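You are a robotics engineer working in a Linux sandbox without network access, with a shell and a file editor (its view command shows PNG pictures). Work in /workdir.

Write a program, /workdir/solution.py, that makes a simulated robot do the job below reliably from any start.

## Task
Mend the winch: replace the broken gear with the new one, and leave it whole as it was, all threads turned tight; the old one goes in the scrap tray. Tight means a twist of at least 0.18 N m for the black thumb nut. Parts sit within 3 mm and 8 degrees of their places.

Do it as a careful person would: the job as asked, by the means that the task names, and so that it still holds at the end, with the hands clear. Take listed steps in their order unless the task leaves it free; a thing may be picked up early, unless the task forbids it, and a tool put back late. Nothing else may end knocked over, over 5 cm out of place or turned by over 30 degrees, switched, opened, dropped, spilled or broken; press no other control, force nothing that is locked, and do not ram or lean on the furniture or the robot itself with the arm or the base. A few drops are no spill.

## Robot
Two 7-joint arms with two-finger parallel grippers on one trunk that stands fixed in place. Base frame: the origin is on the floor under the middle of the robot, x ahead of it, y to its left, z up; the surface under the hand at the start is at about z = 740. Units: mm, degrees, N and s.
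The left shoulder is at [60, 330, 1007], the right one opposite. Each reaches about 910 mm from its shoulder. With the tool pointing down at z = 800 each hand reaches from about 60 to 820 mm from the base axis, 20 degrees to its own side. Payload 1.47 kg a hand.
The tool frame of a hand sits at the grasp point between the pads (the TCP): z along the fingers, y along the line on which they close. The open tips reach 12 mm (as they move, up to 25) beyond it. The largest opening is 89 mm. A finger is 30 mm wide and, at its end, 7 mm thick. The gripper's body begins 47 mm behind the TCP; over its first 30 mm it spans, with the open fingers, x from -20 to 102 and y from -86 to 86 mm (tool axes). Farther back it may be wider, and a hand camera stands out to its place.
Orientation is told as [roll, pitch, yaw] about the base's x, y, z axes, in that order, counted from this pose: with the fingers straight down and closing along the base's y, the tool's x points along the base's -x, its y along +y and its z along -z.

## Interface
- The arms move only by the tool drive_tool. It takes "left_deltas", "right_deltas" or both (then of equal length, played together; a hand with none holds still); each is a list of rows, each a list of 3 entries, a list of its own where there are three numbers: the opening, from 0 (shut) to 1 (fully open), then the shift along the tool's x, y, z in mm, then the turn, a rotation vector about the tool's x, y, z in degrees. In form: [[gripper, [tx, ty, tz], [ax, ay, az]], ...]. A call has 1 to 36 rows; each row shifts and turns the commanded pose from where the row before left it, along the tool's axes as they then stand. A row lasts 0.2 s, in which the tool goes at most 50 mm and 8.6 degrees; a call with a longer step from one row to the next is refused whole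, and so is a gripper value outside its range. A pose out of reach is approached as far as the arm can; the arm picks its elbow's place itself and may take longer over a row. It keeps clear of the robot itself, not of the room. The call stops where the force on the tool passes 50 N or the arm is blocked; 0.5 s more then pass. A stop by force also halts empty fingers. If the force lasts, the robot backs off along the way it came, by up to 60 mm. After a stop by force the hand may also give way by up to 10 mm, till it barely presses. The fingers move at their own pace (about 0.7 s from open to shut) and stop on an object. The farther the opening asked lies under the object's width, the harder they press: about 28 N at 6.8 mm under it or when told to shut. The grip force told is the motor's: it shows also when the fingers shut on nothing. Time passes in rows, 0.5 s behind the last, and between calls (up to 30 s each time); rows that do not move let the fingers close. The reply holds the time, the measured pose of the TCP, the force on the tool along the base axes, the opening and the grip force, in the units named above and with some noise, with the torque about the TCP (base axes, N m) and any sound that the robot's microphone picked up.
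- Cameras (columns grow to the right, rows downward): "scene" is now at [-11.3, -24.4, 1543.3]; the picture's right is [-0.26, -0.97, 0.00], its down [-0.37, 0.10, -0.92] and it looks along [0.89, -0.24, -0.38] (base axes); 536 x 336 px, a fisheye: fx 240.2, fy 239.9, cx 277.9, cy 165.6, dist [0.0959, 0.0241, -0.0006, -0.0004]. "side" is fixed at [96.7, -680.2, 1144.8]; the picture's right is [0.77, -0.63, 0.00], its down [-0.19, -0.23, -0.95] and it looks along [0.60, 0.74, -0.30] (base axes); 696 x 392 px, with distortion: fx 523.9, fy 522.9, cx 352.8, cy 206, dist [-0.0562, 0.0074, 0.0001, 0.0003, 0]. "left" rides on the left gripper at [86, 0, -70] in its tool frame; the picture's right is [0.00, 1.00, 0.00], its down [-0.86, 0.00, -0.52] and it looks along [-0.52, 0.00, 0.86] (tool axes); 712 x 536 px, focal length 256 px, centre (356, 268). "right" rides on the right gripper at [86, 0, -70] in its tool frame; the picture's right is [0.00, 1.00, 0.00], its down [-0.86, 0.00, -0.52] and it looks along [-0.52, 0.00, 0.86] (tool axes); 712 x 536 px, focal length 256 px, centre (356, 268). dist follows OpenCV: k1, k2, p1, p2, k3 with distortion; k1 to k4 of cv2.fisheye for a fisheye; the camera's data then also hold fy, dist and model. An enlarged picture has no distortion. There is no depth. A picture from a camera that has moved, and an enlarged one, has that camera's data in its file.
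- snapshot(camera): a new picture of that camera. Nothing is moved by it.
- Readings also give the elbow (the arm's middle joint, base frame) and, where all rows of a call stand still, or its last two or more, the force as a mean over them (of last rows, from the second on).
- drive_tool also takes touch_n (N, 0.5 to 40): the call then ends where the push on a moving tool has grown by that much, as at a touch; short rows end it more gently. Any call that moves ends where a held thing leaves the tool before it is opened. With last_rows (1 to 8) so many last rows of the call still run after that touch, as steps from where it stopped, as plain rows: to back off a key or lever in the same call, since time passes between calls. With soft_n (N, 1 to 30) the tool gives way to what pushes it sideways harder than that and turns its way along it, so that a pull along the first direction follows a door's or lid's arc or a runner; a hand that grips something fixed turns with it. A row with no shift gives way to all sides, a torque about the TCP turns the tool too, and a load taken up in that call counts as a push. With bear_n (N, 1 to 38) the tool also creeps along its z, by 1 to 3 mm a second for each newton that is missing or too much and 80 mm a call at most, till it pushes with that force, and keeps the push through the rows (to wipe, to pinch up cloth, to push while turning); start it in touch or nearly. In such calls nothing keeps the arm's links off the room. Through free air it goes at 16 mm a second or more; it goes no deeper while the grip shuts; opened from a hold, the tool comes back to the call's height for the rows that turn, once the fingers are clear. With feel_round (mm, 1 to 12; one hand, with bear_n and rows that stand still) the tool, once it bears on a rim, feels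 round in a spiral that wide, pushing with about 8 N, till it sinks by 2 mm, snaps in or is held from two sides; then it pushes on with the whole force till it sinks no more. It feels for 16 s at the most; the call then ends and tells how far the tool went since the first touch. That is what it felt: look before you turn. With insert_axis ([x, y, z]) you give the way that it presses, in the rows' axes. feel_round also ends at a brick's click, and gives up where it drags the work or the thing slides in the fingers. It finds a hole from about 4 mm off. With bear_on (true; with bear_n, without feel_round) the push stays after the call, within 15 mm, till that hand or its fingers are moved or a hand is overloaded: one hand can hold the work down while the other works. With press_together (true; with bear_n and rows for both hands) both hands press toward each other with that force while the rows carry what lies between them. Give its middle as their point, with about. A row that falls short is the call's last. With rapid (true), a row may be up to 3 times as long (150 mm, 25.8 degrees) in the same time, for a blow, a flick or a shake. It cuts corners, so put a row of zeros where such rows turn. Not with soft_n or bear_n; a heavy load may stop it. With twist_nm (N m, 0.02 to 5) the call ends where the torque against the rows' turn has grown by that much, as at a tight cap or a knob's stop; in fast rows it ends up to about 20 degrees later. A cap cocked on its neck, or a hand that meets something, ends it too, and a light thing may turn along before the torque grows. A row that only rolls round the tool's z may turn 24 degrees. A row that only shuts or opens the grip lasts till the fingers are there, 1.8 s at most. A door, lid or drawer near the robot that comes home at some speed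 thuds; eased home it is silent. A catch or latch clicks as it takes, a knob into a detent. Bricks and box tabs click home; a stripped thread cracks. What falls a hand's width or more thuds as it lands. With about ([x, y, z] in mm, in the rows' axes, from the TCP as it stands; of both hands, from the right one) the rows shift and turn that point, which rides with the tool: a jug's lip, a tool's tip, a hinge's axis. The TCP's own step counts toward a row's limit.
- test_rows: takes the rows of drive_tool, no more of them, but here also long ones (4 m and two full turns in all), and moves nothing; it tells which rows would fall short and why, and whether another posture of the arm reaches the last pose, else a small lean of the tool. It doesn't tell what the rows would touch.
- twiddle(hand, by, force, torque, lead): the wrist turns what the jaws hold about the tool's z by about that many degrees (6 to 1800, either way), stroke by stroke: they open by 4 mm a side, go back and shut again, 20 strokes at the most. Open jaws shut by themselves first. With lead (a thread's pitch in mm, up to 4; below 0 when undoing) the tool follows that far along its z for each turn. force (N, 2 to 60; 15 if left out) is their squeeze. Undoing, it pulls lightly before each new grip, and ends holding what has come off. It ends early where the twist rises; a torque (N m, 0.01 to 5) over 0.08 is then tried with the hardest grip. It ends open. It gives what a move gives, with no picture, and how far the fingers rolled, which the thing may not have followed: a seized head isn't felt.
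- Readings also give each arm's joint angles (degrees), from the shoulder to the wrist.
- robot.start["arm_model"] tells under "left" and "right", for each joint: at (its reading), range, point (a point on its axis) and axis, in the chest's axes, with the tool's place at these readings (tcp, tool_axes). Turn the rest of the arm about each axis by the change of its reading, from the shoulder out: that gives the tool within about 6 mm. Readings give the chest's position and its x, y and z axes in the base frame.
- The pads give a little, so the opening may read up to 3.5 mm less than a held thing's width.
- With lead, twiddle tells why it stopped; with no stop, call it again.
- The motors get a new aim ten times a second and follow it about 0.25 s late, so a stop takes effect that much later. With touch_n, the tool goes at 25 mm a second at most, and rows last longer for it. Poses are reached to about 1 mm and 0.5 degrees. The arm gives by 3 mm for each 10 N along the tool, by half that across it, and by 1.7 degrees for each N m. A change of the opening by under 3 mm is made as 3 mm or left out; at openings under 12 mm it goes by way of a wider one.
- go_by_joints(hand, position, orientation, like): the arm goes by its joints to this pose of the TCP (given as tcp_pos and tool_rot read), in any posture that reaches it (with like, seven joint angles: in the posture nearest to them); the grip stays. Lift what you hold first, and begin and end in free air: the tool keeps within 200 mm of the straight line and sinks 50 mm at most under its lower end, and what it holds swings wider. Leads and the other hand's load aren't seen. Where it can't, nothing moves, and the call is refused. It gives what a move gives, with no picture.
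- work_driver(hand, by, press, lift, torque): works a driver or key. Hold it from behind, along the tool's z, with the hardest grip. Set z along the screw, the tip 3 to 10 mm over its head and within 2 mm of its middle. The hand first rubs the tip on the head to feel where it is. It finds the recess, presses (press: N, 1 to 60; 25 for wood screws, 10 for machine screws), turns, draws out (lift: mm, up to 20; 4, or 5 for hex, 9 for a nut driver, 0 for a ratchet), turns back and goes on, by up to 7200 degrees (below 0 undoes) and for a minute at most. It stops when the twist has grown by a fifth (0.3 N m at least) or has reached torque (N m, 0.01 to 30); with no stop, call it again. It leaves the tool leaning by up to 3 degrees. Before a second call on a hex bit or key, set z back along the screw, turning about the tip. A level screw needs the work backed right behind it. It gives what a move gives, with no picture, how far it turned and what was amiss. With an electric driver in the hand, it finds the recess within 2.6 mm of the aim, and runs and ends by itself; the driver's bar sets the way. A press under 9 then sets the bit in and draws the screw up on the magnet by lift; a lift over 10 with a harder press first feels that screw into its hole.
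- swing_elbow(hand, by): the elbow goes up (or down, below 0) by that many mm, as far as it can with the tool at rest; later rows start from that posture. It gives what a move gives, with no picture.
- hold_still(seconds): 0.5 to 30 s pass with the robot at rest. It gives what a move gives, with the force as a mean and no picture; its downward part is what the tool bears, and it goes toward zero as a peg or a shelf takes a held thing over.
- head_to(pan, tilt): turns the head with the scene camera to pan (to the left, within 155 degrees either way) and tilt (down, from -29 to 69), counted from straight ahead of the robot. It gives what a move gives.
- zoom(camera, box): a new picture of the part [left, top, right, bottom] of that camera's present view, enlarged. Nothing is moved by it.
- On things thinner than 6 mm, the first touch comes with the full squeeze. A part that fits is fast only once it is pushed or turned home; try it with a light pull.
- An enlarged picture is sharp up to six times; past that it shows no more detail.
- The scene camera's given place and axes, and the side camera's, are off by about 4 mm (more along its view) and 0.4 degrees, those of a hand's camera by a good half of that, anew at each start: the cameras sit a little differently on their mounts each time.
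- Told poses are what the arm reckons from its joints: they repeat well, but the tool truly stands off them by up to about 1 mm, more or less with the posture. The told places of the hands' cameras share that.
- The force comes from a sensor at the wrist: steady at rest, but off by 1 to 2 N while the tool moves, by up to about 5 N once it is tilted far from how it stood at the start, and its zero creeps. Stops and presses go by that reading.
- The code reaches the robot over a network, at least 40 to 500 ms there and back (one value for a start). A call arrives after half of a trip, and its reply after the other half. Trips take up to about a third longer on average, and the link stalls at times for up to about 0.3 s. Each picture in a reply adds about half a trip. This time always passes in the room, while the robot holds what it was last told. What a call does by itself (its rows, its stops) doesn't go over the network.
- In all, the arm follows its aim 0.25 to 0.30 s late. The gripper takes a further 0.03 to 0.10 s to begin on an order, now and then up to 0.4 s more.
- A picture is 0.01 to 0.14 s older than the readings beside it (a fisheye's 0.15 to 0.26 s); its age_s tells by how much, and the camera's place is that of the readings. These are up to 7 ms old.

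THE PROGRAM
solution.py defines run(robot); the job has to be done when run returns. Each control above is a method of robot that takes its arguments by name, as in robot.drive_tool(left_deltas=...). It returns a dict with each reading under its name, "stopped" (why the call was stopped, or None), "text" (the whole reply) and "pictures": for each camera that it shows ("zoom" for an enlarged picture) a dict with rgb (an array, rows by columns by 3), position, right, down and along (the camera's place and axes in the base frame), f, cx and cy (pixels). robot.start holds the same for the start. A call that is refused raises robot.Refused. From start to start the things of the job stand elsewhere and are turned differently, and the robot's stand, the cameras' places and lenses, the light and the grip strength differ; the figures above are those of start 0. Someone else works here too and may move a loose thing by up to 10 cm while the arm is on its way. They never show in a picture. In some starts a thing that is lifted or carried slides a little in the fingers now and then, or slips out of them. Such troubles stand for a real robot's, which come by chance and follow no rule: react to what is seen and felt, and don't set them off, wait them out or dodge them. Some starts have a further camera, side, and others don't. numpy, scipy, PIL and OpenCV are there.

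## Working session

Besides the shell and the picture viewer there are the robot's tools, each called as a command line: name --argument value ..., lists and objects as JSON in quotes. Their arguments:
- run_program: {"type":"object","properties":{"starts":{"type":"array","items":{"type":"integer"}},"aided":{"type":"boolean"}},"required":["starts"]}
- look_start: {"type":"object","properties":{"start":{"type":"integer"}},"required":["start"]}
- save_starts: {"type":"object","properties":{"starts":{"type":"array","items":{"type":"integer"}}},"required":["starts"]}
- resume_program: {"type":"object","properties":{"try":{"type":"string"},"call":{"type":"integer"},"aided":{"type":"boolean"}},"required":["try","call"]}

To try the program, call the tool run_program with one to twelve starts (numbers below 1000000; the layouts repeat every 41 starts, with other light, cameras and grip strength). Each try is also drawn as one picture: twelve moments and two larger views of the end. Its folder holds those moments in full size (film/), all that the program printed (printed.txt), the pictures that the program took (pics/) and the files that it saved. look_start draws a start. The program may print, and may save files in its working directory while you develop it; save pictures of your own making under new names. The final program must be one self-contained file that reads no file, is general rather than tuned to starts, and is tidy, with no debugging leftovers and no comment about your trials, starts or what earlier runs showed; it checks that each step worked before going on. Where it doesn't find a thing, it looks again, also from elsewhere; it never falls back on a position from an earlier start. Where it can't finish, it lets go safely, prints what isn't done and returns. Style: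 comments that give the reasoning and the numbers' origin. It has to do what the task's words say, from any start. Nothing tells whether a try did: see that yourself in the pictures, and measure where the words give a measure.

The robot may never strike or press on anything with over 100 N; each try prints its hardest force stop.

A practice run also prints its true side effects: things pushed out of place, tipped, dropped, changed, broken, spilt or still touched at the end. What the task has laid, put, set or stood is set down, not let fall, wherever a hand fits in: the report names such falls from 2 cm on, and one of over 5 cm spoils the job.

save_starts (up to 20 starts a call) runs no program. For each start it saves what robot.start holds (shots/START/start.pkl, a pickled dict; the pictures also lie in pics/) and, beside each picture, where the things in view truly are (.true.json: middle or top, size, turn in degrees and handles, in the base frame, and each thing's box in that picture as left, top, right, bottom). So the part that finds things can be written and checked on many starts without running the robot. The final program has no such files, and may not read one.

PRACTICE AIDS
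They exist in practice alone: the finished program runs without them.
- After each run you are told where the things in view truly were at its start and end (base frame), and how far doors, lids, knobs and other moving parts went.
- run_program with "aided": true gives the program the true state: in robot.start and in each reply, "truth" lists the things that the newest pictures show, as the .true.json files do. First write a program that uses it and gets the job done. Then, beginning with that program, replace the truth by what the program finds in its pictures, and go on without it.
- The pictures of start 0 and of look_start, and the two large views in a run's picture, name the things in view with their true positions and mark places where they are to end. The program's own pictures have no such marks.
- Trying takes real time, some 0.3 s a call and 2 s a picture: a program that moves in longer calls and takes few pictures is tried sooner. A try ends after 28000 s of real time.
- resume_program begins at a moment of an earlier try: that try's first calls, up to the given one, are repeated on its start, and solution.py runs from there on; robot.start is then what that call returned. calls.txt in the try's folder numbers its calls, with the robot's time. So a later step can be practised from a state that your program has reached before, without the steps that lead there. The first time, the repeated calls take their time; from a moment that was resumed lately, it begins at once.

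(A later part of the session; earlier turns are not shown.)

run_program --starts '[0,1,2]' --aided true

```text
start 0: the program ran to its end; ended at 598 s after 318 calls; force stops 0; side effects: none; picture: runs/016_start0/film.png
truly, at the start (base frame, mm): motor pinion middle [646.0, 41.0, 784.0], turned -90.0 degrees; winch drum middle [646.0, -55.0, 784.0], turned -90.0 degrees; new gear middle [663.0, 308.0, 751.0], turned 4.0 degrees; red bridge plate middle [646.0, -13.0, 799.0], turned -90.0 degrees; black thumb nut middle [646.0, 0.0, 808.0], turned -90.0 degrees; broken gear middle [648.0, 0.0, 784.0], turned -90.0 degrees; scrap top [626.0, -290.0, 744.0], turned -90.0 degrees; scrap tray middle [626.0, -290.0, 755.0], turned -90.0 degrees
truly, at the end (base frame, mm): motor pinion middle [646.0, 41.0, 784.0], turned -90.0 degrees; winch drum middle [646.0, -55.0, 784.0], turned -90.0 degrees; new gear middle [573.0, 288.0, 751.0], turned 20.0 degrees; red bridge plate middle [646.0, -13.0, 799.0], turned -90.0 degrees; black thumb nut middle [468.0, -150.0, 746.0], turned 23.0 degrees; broken gear middle [648.0, 0.0, 784.0], turned -90.0 degrees; scrap top [626.0, -290.0, 744.0], turned -90.0 degrees; scrap tray middle [626.0, -290.0, 755.0], turned -90.0 degrees
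robot time 598.4

start 1: the program ran to its end; ended at 435 s after 233 calls; force stops 0; side effects: none; picture: runs/016_start1/film.png
truly, at the start (base frame, mm): motor pinion middle [596.0, 41.0, 784.0], turned -90.0 degrees; winch drum middle [596.0, -55.0, 784.0], turned -90.0 degrees; new gear middle [689.0, 180.0, 751.0], turned -29.0 degrees; red bridge plate middle [596.0, -13.0, 799.0], turned -90.0 degrees; black thumb nut middle [596.0, 0.0, 808.0], turned -90.0 degrees; broken gear middle [598.0, 0.0, 784.0], turned -90.0 degrees; scrap top [576.0, -290.0, 744.0], turned -90.0 degrees; scrap tray middle [576.0, -290.0, 755.0], turned -90.0 degrees
truly, at the end (base frame, mm): motor pinion middle [596.0, 41.0, 784.0], turned -90.0 degrees; winch drum middle [596.0, -55.0, 784.0], turned -90.0 degrees; new gear middle [689.0, 180.0, 751.0], turned -29.0 degrees; red bridge plate middle [596.0, -13.0, 799.0], turned -90.0 degrees; black thumb nut middle [413.0, -150.0, 746.0], turned 103.0 degrees; broken gear middle [598.0, 0.0, 784.0], turned -90.0 degrees; scrap top [576.0, -290.0, 744.0], turned -90.0 degrees; scrap tray middle [576.0, -290.0, 755.0], turned -90.0 degrees
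robot time 434.9

start 2: the program ran to its end; ended at 649 s after 356 calls; force stops 0; side effects: none; picture: runs/016_start2/film.png
truly, at the start (base frame, mm): motor pinion middle [596.0, 140.0, 784.0], turned -90.0 degrees; winch drum middle [596.0, 45.0, 784.0], turned -90.0 degrees; new gear middle [482.0, 117.0, 751.0], turned -44.0 degrees; red bridge plate middle [596.0, 87.0, 799.0], turned -90.0 degrees; black thumb nut middle [596.0, 100.0, 808.0], turned -90.0 degrees; broken gear middle [598.0, 100.0, 784.0], turned -90.0 degrees; scrap top [576.0, -190.0, 744.0], turned -90.0 degrees; scrap tray middle [576.0, -190.0, 755.0], turned -90.0 degrees
truly, at the end (base frame, mm): motor pinion middle [596.0, 140.0, 784.0], turned -90.0 degrees; winch drum middle [596.0, 45.0, 784.0], turned -90.0 degrees; new gear middle [517.0, 291.0, 754.0], turned -157.0 degrees; red bridge plate middle [596.0, 87.0, 799.0], turned -90.0 degrees; black thumb nut middle [416.0, -50.0, 746.0], turned -117.0 degrees; broken gear middle [598.0, 100.0, 784.0], turned -90.0 degrees; scrap top [576.0, -190.0, 744.0], turned -90.0 degrees; winch leaflet middle [840.0, 153.0, 873.0], turned -105.0 degrees; scrap tray middle [576.0, -190.0, 755.0], turned -90.0 degrees
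Trying again: no hand can get at the new gear.
Trying again: no hand can get at the new gear.
Trying again: no hand can get at the new gear.
Trying again: no hand can get at the new gear.
Trying again: no hand can get at the new gear.
Trying again: no hand can get at the new gear.
Trying again: no hand can get at the new gear.
Trying again: no hand can get at the new gear.
Trying again: no hand can get at the new gear.
Trying again: no hand can get at the new gear.
Trying again: no hand can get at the new gear.
Traceback (most recent call last):
  File "solution.py", line 1358, in run
    try: _run(_Proxy(robot))
         ~~~~^^^^^^^^^^^^^^^
  File "solution.py", line 1384, in _run
    job.bring(part, "table")
    ~~~~~~~~~^^^^^^^^^^^^^^^
  File "solution.py", line 1269, in bring
    self.persist(part, attempt)
    ~~~~~~~~~~~~^^^^^^^^^^^^^^^
  File "solution.py", line 1257, in persist
    raise DeadEnd(f"{ATTEMPTS} attempts with the {part.name} have failed")
<run_path>.DeadEnd: 12 attempts with the new gear have failed
robot time 649.1
```

```bash
cd /workdir && for s in 0 1 2; do echo == $s; grep -h 'FLIP\|RIGHTED\|!!!\|< see_anywhere\|< lower\|< plan_tip\|> tip_up\|leant\|sound\|blocked\|short' runs/016_start$s/log.txt | cut -c1-230 | head -50; done
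```

```text
== 0
 181.4 < lower 0.19711529802634686 cpu 0.0
 186.3 FLIP thumb nut 0 [ 466.95 -148.8   740.  ] yaw -11.2 tilt 0.0
 219.5 < lower -0.3081499747355565 cpu 0.0
 231.6 < see_anywhere True cpu 3.9
 231.6 FLIPPED [556.93 286.74 740.  ] yaw -55.4 tilt 0.0 TRUE [557.0, 288.0, 746.0] yaw 64.0 tilt 0 z [740.0, 753.0]
 231.6 FLIP thumb nut 62 [556.93 286.74 740.  ] yaw -55.4 tilt 0.0
 260.2 < lower 0.2781902957035527 cpu 0.0
 272.9 < see_anywhere True cpu 4.1
 272.9 FLIPPED [555.   330.29 753.05] yaw 179.7 tilt 90.0 TRUE [562.0, 331.0, 752.0] yaw 90.0 tilt 90 z [735.0, 769.0]
 272.9 FLIP thumb nut 62 [555.   330.29 753.05] yaw 179.7 tilt 90.0
 304.4 < lower 5.7368150654533565 cpu 0.0
 317.1 < see_anywhere True cpu 5.8
 317.1 FLIPPED [445.17   8.11 752.7 ] yaw 179.2 tilt 180.0 TRUE [446.0, 9.0, 746.0] yaw 73.0 tilt 180 z [740.0, 753.0]
 317.1 > tip_up thumb nut
 317.1 < plan_tipping ['left', '[435.03  16.59 766.01] yaw -39.9 tilt 118.0'] cpu 0.8
 351.5 < lower 1.9069669679885237 cpu 0.0
 364.2 < see_anywhere True cpu 4.1
 364.2 > tip_up thumb nut
 364.2 < plan_tipping ['left', '[538.01 288.32 766.01] yaw -4.6 tilt 118.0'] cpu 0.1
 394.5 < lower 2.1570878853722206 cpu 0.0
 407.2 < see_anywhere True cpu 3.6
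 407.2 RIGHTED [561.46 330.03 740.  ] yaw -50.0 tilt 0.0 TRUE [562.0, 331.0, 746.0] yaw 67.0 tilt 0 z [740.0, 753.0]
 438.7 < lower 0.20781798555731257 cpu 0.0
 443.5 FLIP new gear 0 [665.76 308.14 740.  ] yaw -85.7 tilt 0.0
 472.8 < lower 3.5564422410863017 cpu 0.0
 484.9 < see_anywhere True cpu 2.6
 484.9 FLIPPED [557.59 286.14 740.  ] yaw -70.7 tilt 0.0 TRUE [558.0, 287.0, 751.0] yaw 2.0 tilt 0 z [740.0, 762.0]
 484.9 FLIP new gear 62 [557.59 286.14 740.  ] yaw -70.7 tilt 0.0
 512.4 < lower 0.5897531823200097 cpu 0.0
 525.2 < see_anywhere True cpu 2.8
 525.2 FLIPPED [607.24 285.05 763.25] yaw 178.1 tilt 141.0 TRUE [601.0, 285.0, 754.0] yaw 157.0 tilt 142 z [723.0, 785.0]
 525.2 FLIP new gear 62 [607.24 285.05 763.25] yaw 178.1 tilt 141.0
 536.6 !!! approach Mishap("the new gear isn't where it was")
 536.6 FLIP FAILED the new gear isn't where it was
 547.8 < see_anywhere True cpu 2.3
 547.8 > tip_up new gear
 547.8 < plan_tipping ['left', '[591.47 283.46 767.39] yaw 5.5 tilt 118.0'] cpu 0.1
 579.7 < lower 0.37739869218285094 cpu 0.0
 592.4 < see_anywhere True cpu 2.7
 592.4 RIGHTED [572.19 287.46 740.  ] yaw -52.2 tilt 0.0 TRUE [573.0, 288.0, 751.0] yaw 20.0 tilt 0 z [740.0, 762.0]
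== 1
 130.2 < lower -0.310477937855012 cpu 0.0
 134.9 FLIP thumb nut 0 [ 415.47 -150.22  740.  ] yaw -11.5 tilt 0.0
 159.0 < lower -0.4426063858871885 cpu 0.0
 171.1 < see_anywhere True cpu 6.3
 171.1 FLIPPED [470.32 -43.6  740.  ] yaw 12.0 tilt 0.0 TRUE [471.0, -43.0, 746.0] yaw -93.0 tilt 0 z [740.0, 753.0]
 171.1 FLIP thumb nut 62 [470.32 -43.6  740.  ] yaw 12.0 tilt 0.0
 202.6 < lower 0.08250734127284431 cpu 0.0
 215.3 < see_anywhere True cpu 6.3
 215.3 FLIPPED [411.26  16.5  753.05] yaw -136.2 tilt 90.0 TRUE [417.0, 21.0, 752.0] yaw -45.0 tilt 90 z [735.0, 769.0]
 215.3 FLIP thumb nut 62 [411.26  16.5  753.05] yaw -136.2 tilt 90.0
 246.8 < lower 5.434066668210107 cpu 0.0
 259.5 < see_anywhere True cpu 6.6
 259.5 FLIPPED [416.94  27.09 752.7 ] yaw -179.4 tilt 180.0 TRUE [418.0, 28.0, 746.0] yaw -23.0 tilt 180 z [740.0, 753.0]
 259.5 > tip_up thumb nut
 259.5 < plan_tipping ['left', '[406.86  35.64 766.01] yaw -40.3 tilt 118.0'] cpu 0.8
 301.5 < lower 2.008668500273984 cpu 0.0
 314.4 < see_anywhere True cpu 3.8
 314.4 > tip_up thumb nut
 314.4 < plan_tipping ['left', '[540.94 287.58 766.01] yaw -3.9 tilt 118.0'] cpu 0.1
 346.6 < lower 2.256420487739774 cpu 0.0
 359.4 < see_anywhere True cpu 4.0
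 359.4 RIGHTED [558.74 286.03 740.  ] yaw -52.6 tilt 0.0 TRUE [557.0, 286.0, 746.0] yaw 152.0 tilt 0 z [740.0, 753.0]
 393.0 < lower -0.22349208381695007 cpu 0.0
 397.8 FLIP new gear 0 [689.53 180.02 740.  ] yaw 97.3 tilt 0.0
 412.6 !!! approach Mishap("the new gear isn't between the fingers")
 412.6 FLIP FAILED the new gear isn't between the fingers
 428.6 < see_anywhere True cpu 2.3
 428.6 RIGHTED [690.89 180.02 740.  ] yaw -29.0 tilt 0.0 TRUE [689.0, 180.0, 751.0] yaw -29.0 tilt 0 z [740.0, 762.0]
== 2
 152.5 < lower -0.22681087735543315 cpu 0.0
 157.2 FLIP thumb nut 0 [415.84 -49.82 740.  ] yaw -94.4 tilt 0.0
 180.0 < lower 0.15846152463984708 cpu 0.0
 191.8 < see_anywhere True cpu 6.6
 191.8 FLIPPED [443.93   8.63 740.  ] yaw 7.3 tilt 0.0 TRUE [444.0, 8.0, 746.0] yaw -105.0 tilt 0 z [740.0, 753.0]
 191.8 FLIP thumb nut 62 [443.93   8.63 740.  ] yaw 7.3 tilt 0.0
 222.4 < lower -0.3012948997310332 cpu 0.0
 234.8 < see_anywhere True cpu 6.2
 234.8 FLIPPED [410.52 -19.64 753.05] yaw 134.6 tilt 90.0 TRUE [415.0, -24.0, 752.0] yaw -136.0 tilt 90 z [735.0, 769.0]
 234.8 FLIP thumb nut 62 [410.52 -19.64 753.05] yaw 134.6 tilt 90.0
 269.7 < lower 5.3359698057093965 cpu 0.0
 282.2 < see_anywhere True cpu 5.2
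 282.2 FLIPPED [564.5  328.09 752.7 ] yaw -179.9 tilt 180.0 TRUE [565.0, 328.0, 746.0] yaw -113.0 tilt 180 z [740.0, 753.0]
 282.2 > tip_up thumb nut
 282.2 < plan_tipping ['left', '[551.28 328.14 766.01] yaw -0.2 tilt 118.0'] cpu 0.7
 311.5 < lower 1.3946884006413711 cpu 0.0
 323.9 < see_anywhere True cpu 3.8
 323.9 RIGHTED [583.35 329.96 740.  ] yaw -46.9 tilt 0.0 TRUE [584.0, 330.0, 746.0] yaw -68.0 tilt 0 z [740.0, 753.0]
 354.0 < lower 0.29951405832400724 cpu 0.0
 358.7 FLIP new gear 0 [481.97 117.45 740.  ] yaw 100.0 tilt 0.0
 389.3 < lower 3.0449140021053154 cpu 0.0
 401.1 < see_anywhere True cpu 2.6
 401.1 FLIPPED [558.81 330.29 740.  ] yaw 18.9 tilt 0.0 TRUE [559.0, 330.0, 751.0] yaw -17.0 tilt 0 z [740.0, 762.0]
 401.1 FLIP new gear 62 [558.81 330.29 740.  ] yaw 18.9 tilt 0.0
 428.1 < lower 0.7477449173353534 cpu 0.0
 440.6 < see_anywhere True cpu 2.7
 440.6 FLIPPED [604.56 334.67 762.  ] yaw 175.0 tilt 180.0 TRUE [605.0, 335.0, 751.0] yaw -167.0 tilt 180 z [740.0, 762.0]
 440.6 FLIP new gear 62 [604.56 334.67 762.  ] yaw 175.0 tilt 180.0
 459.7 !!! set_down Mishap('the new gear has left the fingers')
 459.7 FLIP FAILED the new gear has left the fingers
 473.4 < see_anywhere True cpu 2.8
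 473.4 > tip_up new gear
 473.4 < plan_tipping ['left', '[576.1  334.95 765.28] yaw 0.5 tilt 118.0'] cpu 0.8
 508.1 < lower 0.14059461283545716 cpu 0.0
 520.5 < see_anywhere True cpu 2.7
 520.5 > tip_up new gear
 520.5 !!! tip_up Mishap('no hand can get at the new gear')
 533.2 < see_anywhere True cpu 2.7
 533.2 > tip_up new gear
 533.2 !!! tip_up Mishap('no hand can get at the new gear')
 546.0 < see_anywhere True cpu 2.6
 546.0 > tip_up new gear
 546.0 !!! tip_up Mishap('no hand can get at the new gear')
 558.8 < see_anywhere True cpu 2.8
 558.8 > tip_up new gear
 558.8 !!! tip_up Mishap('no hand can get at the new gear')
 571.6 < see_anywhere True cpu 2.8
 571.6 > tip_up new gear
 571.6 !!! tip_up Mishap('no hand can get at the new gear')
 584.5 < see_anywhere True cpu 2.9
```

View /workdir/runs/016_start0/film.png

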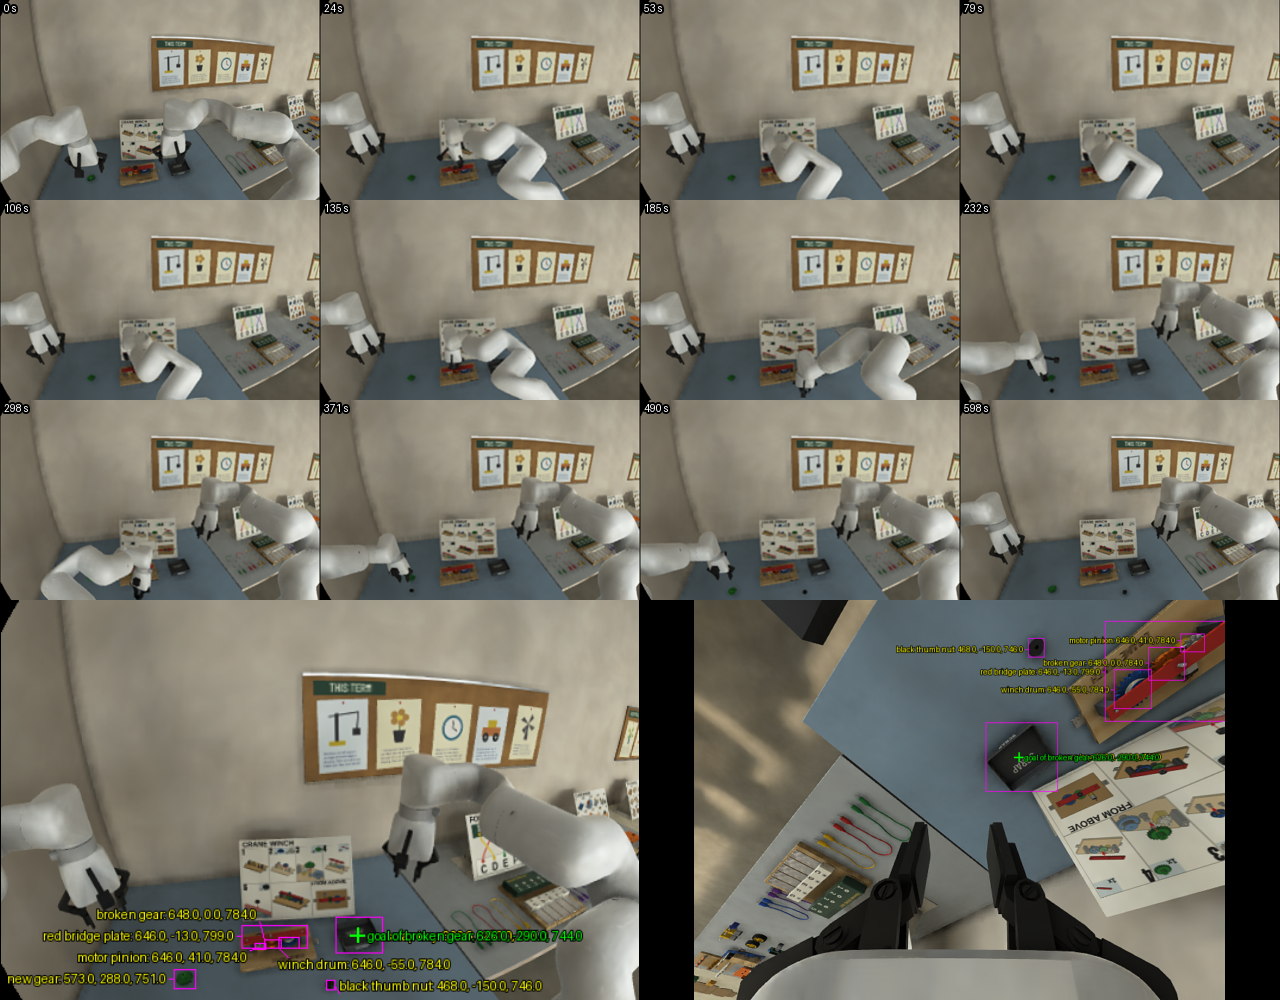

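```bash
cd /workdir && awk '$1>500 && $1<521' runs/016_start2/log.txt | grep -v 'snapshot\|zoom' | sed 's/ Tz \S*//; s/ q7.*el \[[^]]*\]//' | cut -c1-220 | tail -32; echo; awk '$1>440 && $1<461' runs/016_start2/log.txt | grep -v 'snapshot\|zoom\|see_anywhere' | sed 's/ Tz \S*//' | cut -c1-260 | tail -22;  echo; awk '$1>398 && $1<413' runs/016_start1/log.txt | grep -v 'snapshot\|zoom\|see_anywhere' | sed 's/ Tz \S*//' | cut -c1-260 | tail -22
```

```text
 508.1    #279 l drive 8 {'touch_n': 4} [572.5, 285.1, 781.5] [-0.4, -24.8, 175.1] F [1.1, -0.4, 0.1] w 55.0 ['stopped in row 7 (left hand): TOUCH; the commanded pose now li']
 508.1 < lower 0.14059461283545716 cpu 0.0
 508.1 > release left [569.04 285.47 767.79] yaw 141.7 tilt 93.0
 509.1    #280 l drive 1  [572.5, 285.1, 781.5] [-0.4, -24.8, 175.1] F [1.0, -0.5, -0.2] w 67.5 
 511.5    #281 l drive 9 {'touch_n': 20} [572.3, 285.3, 806.2] [-0.4, -24.8, 175.1] F [1.0, -0.4, -0.8] w 67.5 
 512.7    #282 l drive 3  [572.1, 285.1, 861.8] [-0.4, -24.8, 175.1] F [1.0, -0.5, -0.6] w 67.5 
 512.7 > search new gear [569.04 285.47 767.79]
 512.7 > park right
 517.8    #283 l drive 22  [569.8, 284.9, 899.8] [0.2, -0.3, 35.0] F [0.1, -0.3, 0.1] w 67.5 
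 517.8 > park right
 520.5    #285 l drive 10  [569.3, 285.6, 899.3] [-0.1, -0.1, 105.2] F [0.1, -0.2, 0.3] w 67.5 
 520.5 > see_anywhere new gear ['.', '.']
 520.5   FIT see_anywhere new gear n 1 share 0.23 [513.79 293.26 740.  ] yaw -36.4 tilt 0.0 moved [ 0.47 -1.82  0.    0.    0.   -0.73] TRUE [517.0, 291.0, 754.0] yaw -157.0 tilt 142 z [723.0, 785.0]
 520.5   FIT see_anywhere new gear n 17 share 0.88 [509.32 292.42 763.25] yaw -21.7 tilt 141.0  TRUE [517.0, 291.0, 754.0] yaw -157.0 tilt 142 z [723.0, 785.0]
 520.5   FIT see_anywhere new gear n 1 share 0.68 [514.18 292.81 754.02] yaw -42.2 tilt 36.8 moved [  0.86  -2.27  14.02  -2.74 -36.74  -0.58] TRUE [517.0, 291.0, 754.0] yaw -157.0 tilt 142 z [723.0, 785.0]
 520.5   FIT see_anywhere new gear n 1 share 0.20 [510.49 295.77 740.  ] yaw 5.6 tilt 0.0 moved [ 1.27 -0.66  0.    0.    0.   -4.33] TRUE [517.0, 291.0, 754.0] yaw -157.0 tilt 142 z [723.0, 785.0]
 520.5   FIT see_anywhere new gear n 17 share 0.88 [509.32 292.42 763.25] yaw -21.7 tilt 141.0  TRUE [517.0, 291.0, 754.0] yaw -157.0 tilt 142 z [723.0, 785.0]
 520.5   FIT see_anywhere new gear n 1 share 0.68 [514.17 292.76 754.28] yaw 22.6 tilt 37.1 moved [  4.96  -3.66  14.28  -5.42 -36.74   7.41] TRUE [517.0, 291.0, 754.0] yaw -157.0 tilt 142 z [723.0, 785.0]
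 520.5   FIT see_anywhere new gear n 1 share 0.72 [514.11 292.29 756.03] yaw -42.7 tilt 37.9 moved [  1.35   0.52   4.03  -3.24 -37.75  -0.72] TRUE [517.0, 291.0, 754.0] yaw -157.0 tilt 142 z [723.0, 785.0]
 520.5   FIT see_anywhere new gear n 1 share 0.73 [514.12 292.38 755.68] yaw 22.7 tilt 37.7 moved [  0.3    0.91   3.68  -5.7  -37.27   7.36] TRUE [517.0, 291.0, 754.0] yaw -157.0 tilt 142 z [723.0, 785.0]
 520.5   FIT see_anywhere new gear n 1 share 0.55 [513.67 292.45 754.79] yaw -41.0 tilt 32.1 moved [  1.9    6.49 -18.21  -4.05 -31.82  -1.08] TRUE [517.0, 291.0, 754.0] yaw -157.0 tilt 142 z [723.0, 785.0]
 520.5   FIT see_anywhere new gear n 1 share 0.29 [516.13 293.18 753.03] yaw 5.6 tilt 19.1 moved [ -5.74  10.38 -19.97   1.6  -19.08  -4.51] TRUE [517.0, 291.0, 754.0] yaw -157.0 tilt 142 z [723.0, 785.0]
 520.5   FIT see_anywhere new gear n 1 share 0.12 [511.62 285.18 778.39] yaw -26.1 tilt 3.8 moved [  0.94   5.58 -17.61  -1.23   3.59   9.6 ] TRUE [517.0, 291.0, 754.0] yaw -157.0 tilt 142 z [723.0, 785.0]
 520.5   FIT see_anywhere new gear n 1 share 0.14 [519.04 280.48 786.74] yaw 4.7 tilt 9.2 moved [-11.65   7.18  -9.26  -9.22   0.36  -5.11] TRUE [517.0, 291.0, 754.0] yaw -157.0 tilt 142 z [723.0, 785.0]
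 520.5   FIT see_anywhere new gear n 1 share 0.12 [513.97 281.14 791.79] yaw -21.1 tilt 4.1 moved [  4.02   5.82 -19.71  -1.13   3.91  14.59] TRUE [517.0, 291.0, 754.0] yaw -157.0 tilt 142 z [723.0, 785.0]
 520.5   FIT see_anywhere new gear n 1 share 0.10 [520.17 271.94 810.3 ] yaw 27.2 tilt 4.5 moved [-16.46   5.04  -1.2   -3.3    3.06  17.29] TRUE [517.0, 291.0, 754.0] yaw -157.0 tilt 142 z [723.0, 785.0]
 520.5   FIT see_anywhere new gear n 3 share 0.00 [595.87 100.22 773.3 ] yaw -0.1 tilt 0.0  TRUE [517.0, 291.0, 754.0] yaw -157.0 tilt 142 z [723.0, 785.0]
 520.5 < see_anywhere True cpu 2.7
 520.5 > tip_up new gear
 520.5 > plan_tipping ['left', 'right'] new gear
 520.5 !!! tip_up Mishap('no hand can get at the new gear')
 520.5 > let_go

 440.6    #240 l drive 10  [549.7, 330.1, 900.0] [0.3, 0.0, 109.9] F [-0.1, -0.1, 0.3] w 67.5 q7 -68.4 el [154, 339, 1289] 
 440.6 FLIPPED [604.56 334.67 762.  ] yaw 175.0 tilt 180.0 TRUE [605.0, 335.0, 751.0] yaw -167.0 tilt 180 z [740.0, 762.0]
 440.6 FLIP new gear 62 [604.56 334.67 762.  ] yaw 175.0 tilt 180.0
 440.6 > park right
 446.0    #242 l drive 10  [591.3, 334.6, 900.1] [0.1, 0.1, -179.4] F [-0.1, -0.2, 0.1] w 67.5 q7 1.5 el [188, 338, 1275] 
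 446.0 > take left new gear [591.15 334.55 765.28] yaw 0.5 tilt 118.0
 446.0 > approach left new gear [591.15 334.55 765.28] yaw 0.5 tilt 118.0
 446.8    #243 l drive 1  [591.0, 334.5, 899.6] [0.1, 0.0, -179.5] F [0.1, -0.1, 0.3] w 67.5 q7 1.4 el [188, 338, 1275] 
 446.8 > park right
 449.2    #244 l drive 9  [591.2, 334.3, 845.1] [0.0, 61.9, -179.5] F [-3.1, -2.2, 2.4] w 67.5 q7 6.6 el [252, 307, 1233] 
 449.2   FIT see_again new gear n 1 share 0.90 [604.33 334.72 762.  ] yaw 175.2 tilt 180.0 moved [-0.23  0.05  0.   -0.    0.    0.22] TRUE [605.0, 335.0, 751.0] yaw -167.0 tilt 180 z [740.0, 762.0]
 450.8    #247 l drive 3  [590.4, 334.8, 790.2] [0.0, 62.0, -179.4] F [-3.2, -2.0, 2.1] w 67.5 q7 7.5 el [296, 302, 1186] 
 453.2    #248 l drive 9 {'touch_n': 8.0} [590.7, 334.8, 765.1] [0.0, 62.0, -179.4] F [-3.0, -2.0, 2.3] w 67.5 q7 7.8 el [312, 301, 1162] 
 453.2   FIT see_again new gear n 1 share 0.85 [603.9  334.35 762.  ] yaw 175.2 tilt 180.0 moved [-0.43 -0.37  0.   -0.   -0.   -0.08] TRUE [605.0, 335.0, 751.0] yaw -167.0 tilt 180 z [740.0, 762.0]
 454.7    #251 l drive 3 {'touch_n': 8.0} [591.6, 334.6, 765.2] [0.0, 62.0, -179.4] F [-3.2, -2.1, 2.1] w 67.5 q7 7.8 el [312, 301, 1162] 
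 456.5    #252 l drive 1  [591.6, 334.6, 765.3] [0.0, 62.0, -179.4] F [-3.1, -2.1, 2.4] w 55.0 q7 7.8 el [312, 301, 1162] 
 456.5 > set_down left table
 459.7    #253 l drive 13 {'touch_n': 12} [591.3, 334.4, 807.4] [-0.1, 62.0, -179.5] F [-2.9, -2.3, 2.1] w 26.5 q7 7.1 el [284, 304, 1202] ['stopped in row 13 (left hand): the held thing left the tool; the commanded pose is now the measured one']
 459.7 !!! set_down Mishap('the new gear has left the fingers')
 459.7 FLIP FAILED the new gear has left the fingers
 459.7 > let_go
 460.9    #254 l drive 1  [591.3, 334.4, 807.4] [-0.1, 62.0, -179.5] F [-3.0, -2.3, 1.9] w 39.4 q7 7.1 el [284, 304, 1202] 

 402.9    #215 l drive 20  [481.5, 349.1, 1131.3] [0.3, -0.2, 42.5] F [-0.8, 0.1, 0.4] w 38.3 q7 -139.0 el [62, 335, 1305] 
 407.7    #216 r drive 21  [601.8, 107.9, 901.9] [0.0, 0.1, -141.0] F [-0.2, 0.0, -0.1] w 38.3 q7 -3.6 el [262, -150, 1132] 
 407.7 > take right new gear [689.53 180.02 759.04] yaw 39.0 tilt 180.0
 407.7 > approach right new gear [689.53 180.02 759.04] yaw 39.0 tilt 180.0
 409.0    #217 r drive 1  [601.4, 107.7, 902.1] [0.0, 0.1, -141.2] F [0.3, 0.0, -0.2] w 67.3 q7 -3.4 el [261, -150, 1133] 
 409.0 > park left
 410.2    #218 r drive 3  [609.8, 114.0, 840.4] [0.0, 0.0, -141.2] F [0.0, 0.1, -0.1] w 67.3 q7 -3.4 el [270, -144, 1107] 
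 410.2   FIT see_again new gear n 1 share 0.67 [688.06 180.25 740.  ] yaw 97.2 tilt 0.0 moved [-1.47  0.23  0.    0.    0.   -0.12] TRUE [689.0, 180.0, 751.0] yaw -29.0 tilt 0 z [740.0, 762.0]
 411.6    #221 r drive 5  [620.5, 124.5, 833.7] [0.0, 0.3, -141.2] F [-0.1, 0.1, 0.0] w 67.3 q7 -1.9 el [287, -142, 1049] 
 412.6    #222 r drive 31 {'touch_n': 8.0} [621.1, 123.7, 830.0] [0.0, 0.2, -141.2] F [0.4, -0.1, 0.0] w 67.3 q7 -1.6 el [289, -143, 1043] 
 412.6   FIT see_again new gear n 1 share 0.65 [688.19 180.1  740.  ] yaw 97.2 tilt 0.0 moved [ 0.13 -0.14  0.    0.    0.    0.04] TRUE [689.0, 180.0, 751.0] yaw -29.0 tilt 0 z [740.0, 762.0]
 412.6 !!! approach Mishap("the new gear isn't between the fingers")
 412.6 FLIP FAILED the new gear isn't between the fingers
 412.6 > let_go
```

```bash
cd /workdir && grep -h 'FIT see_again' runs/016_start*/log.txt | grep -v 'tilt 0.0 moved' | cut -c1-230; echo; awk '$1==317.1' runs/016_start0/log.txt | grep 'see_anywhere' | awk '$0 ~ /share (0\.[6-9]|1)/' | cut -c1-200;  awk '$1==231.6' runs/016_start0/log.txt | grep 'see_anywhere' | awk '$0 ~ /share (0\.[6-9]|1)/' | cut -c1-200; awk '$1==364.2' runs/016_start0/log.txt | grep 'see_anywhere' | awk '$0 ~ /share (0\.[6-9]|1)/' | cut -c1-200
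```

```text
 283.3   FIT see_again black thumb nut n 1 share 1.00 [555.15 330.73 753.05] yaw 179.6 tilt 90.0 moved [ 0.15  0.44  0.    0.    0.   -0.09] TRUE [562.0, 331.0, 752.0] yaw 90.0 tilt 90 z [735.0, 769.0]
 287.4   FIT see_again black thumb nut n 1 share 0.95 [554.91 330.81 753.05] yaw 179.9 tilt 90.0 moved [-0.25  0.08  0.    0.    0.    0.31] TRUE [562.0, 331.0, 752.0] yaw 90.0 tilt 90 z [735.0, 769.0]
 330.1   FIT see_again black thumb nut n 1 share 1.00 [445.5    8.28 752.7 ] yaw 178.0 tilt 180.0 moved [ 0.32  0.17  0.    0.   -0.   -1.18] TRUE [446.0, 9.0, 746.0] yaw 73.0 tilt 180 z [740.0, 753.0]
 334.3   FIT see_again black thumb nut n 1 share 0.89 [445.4    7.98 752.7 ] yaw 178.5 tilt 180.0 moved [-0.1  -0.3   0.   -0.   -0.    0.51] TRUE [446.0, 9.0, 746.0] yaw 73.0 tilt 180 z [740.0, 753.0]
 374.7   FIT see_again black thumb nut n 1 share 0.95 [564.19 286.7  753.05] yaw -5.0 tilt 90.0 moved [ 0.22  0.45  0.    0.    0.   -0.41] TRUE [558.0, 288.0, 752.0] yaw 85.0 tilt 90 z [735.0, 769.0]
 378.9   FIT see_again black thumb nut n 1 share 0.91 [563.93 286.79 753.05] yaw -4.7 tilt 90.0 moved [-0.26  0.09  0.   -0.    0.    0.22] TRUE [558.0, 288.0, 752.0] yaw 85.0 tilt 90 z [735.0, 769.0]
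 536.6   FIT see_again new gear n 1 share 0.00 [607.24 285.05 763.25] yaw 178.1 tilt 141.0 moved [0. 0. 0. 0. 0. 0.] TRUE [601.0, 285.0, 754.0] yaw 157.0 tilt 142 z [723.0, 785.0]
 559.5   FIT see_again new gear n 1 share 0.94 [607.37 285.61 763.25] yaw 178.2 tilt 141.0 moved [ 0.13  0.62  0.    0.   -0.    0.39] TRUE [601.0, 285.0, 754.0] yaw 157.0 tilt 142 z [723.0, 785.0]
 563.7   FIT see_again new gear n 1 share 0.95 [607.53 285.42 763.25] yaw 178.3 tilt 141.0 moved [ 0.16 -0.19  0.   -0.   -0.    0.02] TRUE [601.0, 285.0, 754.0] yaw 157.0 tilt 142 z [723.0, 785.0]
 227.9   FIT see_again black thumb nut n 1 share 0.91 [411.6   16.92 753.05] yaw -135.3 tilt 90.0 moved [0.33 0.42 0.   0.   0.   0.95] TRUE [417.0, 21.0, 752.0] yaw -45.0 tilt 90 z [735.0, 769.0]
 232.0   FIT see_again black thumb nut n 1 share 0.92 [411.53  17.26 753.05] yaw -135.2 tilt 90.0 moved [-0.07  0.34  0.    0.   -0.    0.09] TRUE [417.0, 21.0, 752.0] yaw -45.0 tilt 90 z [735.0, 769.0]
 278.8   FIT see_again black thumb nut n 1 share 0.98 [419.23  27.62 752.7 ] yaw 179.3 tilt 180.0 moved [ 2.3   0.53  0.    0.    0.   -1.29] TRUE [418.0, 28.0, 746.0] yaw -23.0 tilt 180 z [740.0, 753.0]
 282.9   FIT see_again black thumb nut n 1 share 0.67 [418.81  27.95 752.7 ] yaw 178.0 tilt 180.0 moved [-0.43  0.33  0.    0.   -0.   -1.32] TRUE [418.0, 28.0, 746.0] yaw -23.0 tilt 180 z [740.0, 753.0]
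 326.3   FIT see_again black thumb nut n 1 share 0.91 [566.77 286.82 753.05] yaw -4.5 tilt 90.0 moved [-0.14  1.02  0.    0.   -0.   -0.58] TRUE [559.0, 287.0, 752.0] yaw 86.0 tilt 90 z [735.0, 769.0]
 330.4   FIT see_again black thumb nut n 1 share 0.93 [566.53 286.68 753.05] yaw -4.3 tilt 90.0 moved [-0.24 -0.14  0.   -0.   -0.    0.17] TRUE [559.0, 287.0, 752.0] yaw 86.0 tilt 90 z [735.0, 769.0]
 247.1   FIT see_again black thumb nut n 1 share 0.96 [410.52 -19.63 753.05] yaw 134.2 tilt 90.0 moved [-0.01  0.01  0.    0.    0.   -0.35] TRUE [415.0, -24.0, 752.0] yaw -136.0 tilt 90 z [735.0, 769.0]
 251.0   FIT see_again black thumb nut n 1 share 0.84 [410.15 -19.57 753.05] yaw 134.3 tilt 90.0 moved [-0.36  0.06  0.   -0.   -0.    0.04] TRUE [415.0, -24.0, 752.0] yaw -136.0 tilt 90 z [735.0, 769.0]
 294.1   FIT see_again black thumb nut n 1 share 1.00 [564.74 327.79 752.7 ] yaw -178.4 tilt 180.0 moved [ 0.24 -0.3   0.   -0.   -0.    1.52] TRUE [565.0, 328.0, 746.0] yaw -113.0 tilt 180 z [740.0, 753.0]
 298.1   FIT see_again black thumb nut n 1 share 0.84 [564.68 327.55 752.7 ] yaw -175.1 tilt 180.0 moved [-0.06 -0.24  0.   -0.    0.    3.3 ] TRUE [565.0, 328.0, 746.0] yaw -113.0 tilt 180 z [740.0, 753.0]
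 449.2   FIT see_again new gear n 1 share 0.90 [604.33 334.72 762.  ] yaw 175.2 tilt 180.0 moved [-0.23  0.05  0.   -0.    0.    0.22] TRUE [605.0, 335.0, 751.0] yaw -167.0 tilt 180 z [740.0, 762.0]
 453.2   FIT see_again new gear n 1 share 0.85 [603.9  334.35 762.  ] yaw 175.2 tilt 180.0 moved [-0.43 -0.37  0.   -0.   -0.   -0.08] TRUE [605.0, 335.0, 751.0] yaw -167.0 tilt 180 z [740.0, 762.0]
 486.1   FIT see_again new gear n 1 share 0.89 [589.43 334.85 762.  ] yaw 178.7 tilt 180.0 moved [-0.08 -0.22  0.   -0.   -0.    0.3 ] TRUE [590.0, 335.0, 751.0] yaw -163.0 tilt 180 z [740.0, 762.0]
 490.0   FIT see_again new gear n 1 share 0.88 [589.46 334.2  762.  ] yaw 178.6 tilt 180.0 moved [ 0.03 -0.65  0.    0.   -0.   -0.08] TRUE [590.0, 335.0, 751.0] yaw -163.0 tilt 180 z [740.0, 762.0]

 317.1   FIT see_anywhere black thumb nut n 1 share 0.94 [444.4    7.51 740.  ] yaw -93.1 tilt 0.0 moved [-1.41 -0.69  0.    0.    0.   -3.3 ] TRUE [446.0, 9.0, 746.0] yaw 73.0 tilt 180 z [740.0, 753.
 317.1   FIT see_anywhere black thumb nut n 17 share 1.00 [445.17   8.11 752.7 ] yaw 179.2 tilt 180.0  TRUE [446.0, 9.0, 746.0] yaw 73.0 tilt 180 z [740.0, 753.0]
 317.1   FIT see_anywhere black thumb nut n 1 share 1.00 [445.16   8.16 735.98] yaw -90.0 tilt 0.5 moved [-0.65 -0.03 -4.02  0.11  0.48 -0.2 ] TRUE [446.0, 9.0, 746.0] yaw 73.0 tilt 180 z [740.0, 753.
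 317.1   FIT see_anywhere black thumb nut n 1 share 0.61 [ 732.22 -280.22  740.  ] yaw 0.5 tilt 0.0 moved [ 9.73 -1.41  0.    0.    0.   -0.12] TRUE [446.0, 9.0, 746.0] yaw 73.0 tilt 180 z [740.0, 753
 317.1   FIT see_anywhere black thumb nut n 17 share 0.77 [ 723.76 -282.87  758.01] yaw 176.0 tilt 141.0  TRUE [446.0, 9.0, 746.0] yaw 73.0 tilt 180 z [740.0, 753.0]
 317.1   FIT see_anywhere black thumb nut n 1 share 0.65 [ 725.78 -277.29  743.79] yaw 0.5 tilt 3.9 moved [ 3.28  1.52  3.79 -3.65  1.28 -0.06] TRUE [446.0, 9.0, 746.0] yaw 73.0 tilt 180 z [740.0, 753
 317.1   FIT see_anywhere black thumb nut n 1 share 0.87 [444.49   7.36 740.  ] yaw -79.8 tilt 0.0 moved [-1.25  1.79  0.    0.    0.   -2.44] TRUE [446.0, 9.0, 746.0] yaw 73.0 tilt 180 z [740.0, 753.
 317.1   FIT see_anywhere black thumb nut n 17 share 1.00 [445.19   8.12 752.7 ] yaw 179.9 tilt 180.0  TRUE [446.0, 9.0, 746.0] yaw 73.0 tilt 180 z [740.0, 753.0]
 317.1   FIT see_anywhere black thumb nut n 1 share 1.00 [445.17   8.15 735.99] yaw -76.0 tilt 0.5 moved [-0.58  2.58 -4.01  0.03  0.45  1.36] TRUE [446.0, 9.0, 746.0] yaw 73.0 tilt 180 z [740.0, 753.
 317.1   FIT see_anywhere black thumb nut n 1 share 1.00 [445.1    8.11 736.07] yaw -89.9 tilt 0.8 moved [  4.07  -0.19 -15.93  -0.17   0.81  -0.09] TRUE [446.0, 9.0, 746.0] yaw 73.0 tilt 180 z [740.0
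 317.1   FIT see_anywhere black thumb nut n 1 share 0.65 [ 707.17 -258.79  754.7 ] yaw 0.6 tilt 4.0 moved [ 4.54  4.27  2.7  -2.02  3.43  0.11] TRUE [446.0, 9.0, 746.0] yaw 73.0 tilt 180 z [740.0, 753
 317.1   FIT see_anywhere black thumb nut n 1 share 1.00 [445.13   8.13 736.05] yaw -76.4 tilt 0.7 moved [  1.18   6.84 -15.95  -0.04   0.68   0.95] TRUE [446.0, 9.0, 746.0] yaw 73.0 tilt 180 z [740.0
 317.1   FIT see_anywhere black thumb nut n 1 share 1.00 [445.     8.11 736.17] yaw -89.9 tilt 1.3 moved [ 12.33  -0.38 -36.83  -0.21   1.3   -0.09] TRUE [446.0, 9.0, 746.0] yaw 73.0 tilt 180 z [740.0
 317.1   FIT see_anywhere black thumb nut n 1 share 0.67 [ 672.19 -231.82  776.24] yaw 0.6 tilt 4.0 moved [ 4.34  3.66  3.24 -2.3   3.31  0.08] TRUE [446.0, 9.0, 746.0] yaw 73.0 tilt 180 z [740.0, 753
 317.1   FIT see_anywhere black thumb nut n 1 share 1.00 [445.06   8.09 736.11] yaw -17.8 tilt 1.1 moved [  4.59  12.63 -36.89  -0.3    1.06   1.83] TRUE [446.0, 9.0, 746.0] yaw 73.0 tilt 180 z [740.0
 231.6   FIT see_anywhere black thumb nut n 1 share 1.00 [556.93 286.74 740.  ] yaw -55.4 tilt 0.0 moved [-1.14 -0.44  0.    0.    0.   -0.41] TRUE [557.0, 288.0, 746.0] yaw 64.0 tilt 0 z [740.0, 753.
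 231.6   FIT see_anywhere black thumb nut n 17 share 0.98 [552.39 282.55 758.01] yaw 39.6 tilt 141.0  TRUE [557.0, 288.0, 746.0] yaw 64.0 tilt 0 z [740.0, 753.0]
 231.6   FIT see_anywhere black thumb nut n 1 share 1.00 [556.74 286.76 740.31] yaw -56.0 tilt 1.3 moved [-1.33 -0.42  0.31  0.7   1.09 -1.08] TRUE [557.0, 288.0, 746.0] yaw 64.0 tilt 0 z [740.0, 753.
 231.6   FIT see_anywhere black thumb nut n 1 share 1.00 [556.94 286.75 740.  ] yaw 15.4 tilt 0.0 moved [ 0.13 -1.14  0.    0.    0.    0.87] TRUE [557.0, 288.0, 746.0] yaw 64.0 tilt 0 z [740.0, 753.0
 231.6   FIT see_anywhere black thumb nut n 17 share 0.98 [552.41 282.55 758.01] yaw 39.7 tilt 141.0  TRUE [557.0, 288.0, 746.0] yaw 64.0 tilt 0 z [740.0, 753.0]
 231.6   FIT see_anywhere black thumb nut n 1 share 1.00 [556.67 286.73 740.42] yaw 15.3 tilt 1.7 moved [-0.14 -1.16  0.42  0.65  1.55  0.82] TRUE [557.0, 288.0, 746.0] yaw 64.0 tilt 0 z [740.0, 753.0
 231.6   FIT see_anywhere black thumb nut n 1 share 1.00 [556.68 286.72 740.36] yaw -56.3 tilt 1.5 moved [  2.57   2.23 -11.64   0.48   1.39  -1.38] TRUE [557.0, 288.0, 746.0] yaw 64.0 tilt 0 z [740.0
 231.6   FIT see_anywhere black thumb nut n 1 share 1.00 [556.64 286.69 740.47] yaw 15.7 tilt 1.7 moved [ -1.33   3.47 -11.53   0.47   1.67   1.19] TRUE [557.0, 288.0, 746.0] yaw 64.0 tilt 0 z [740.0,
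 231.6   FIT see_anywhere black thumb nut n 1 share 1.00 [556.63 286.66 740.46] yaw -56.5 tilt 1.8 moved [  9.44   6.88 -32.54   0.32   1.75  -1.56] TRUE [557.0, 288.0, 746.0] yaw 64.0 tilt 0 z [740.0
 231.6   FIT see_anywhere black thumb nut n 1 share 1.00 [556.64 286.57 740.58] yaw 15.3 tilt 1.6 moved [ -3.38  11.52 -32.42  -0.12   1.6    0.84] TRUE [557.0, 288.0, 746.0] yaw 64.0 tilt 0 z [740.0,
 231.6   FIT see_anywhere black thumb nut n 1 share 1.00 [556.66 286.57 740.57] yaw -74.3 tilt 1.5 moved [-11.42  10.24 -32.43  -0.19   1.49   1.17] TRUE [557.0, 288.0, 746.0] yaw 64.0 tilt 0 z [740.0
 364.2   FIT see_anywhere black thumb nut n 17 share 0.99 [563.97 286.26 753.05] yaw -4.6 tilt 90.0  TRUE [558.0, 288.0, 752.0] yaw 85.0 tilt 90 z [735.0, 769.0]
 364.2   FIT see_anywhere black thumb nut n 17 share 0.98 [563.96 286.21 753.05] yaw -4.9 tilt 90.0  TRUE [558.0, 288.0, 752.0] yaw 85.0 tilt 90 z [735.0, 769.0]
```

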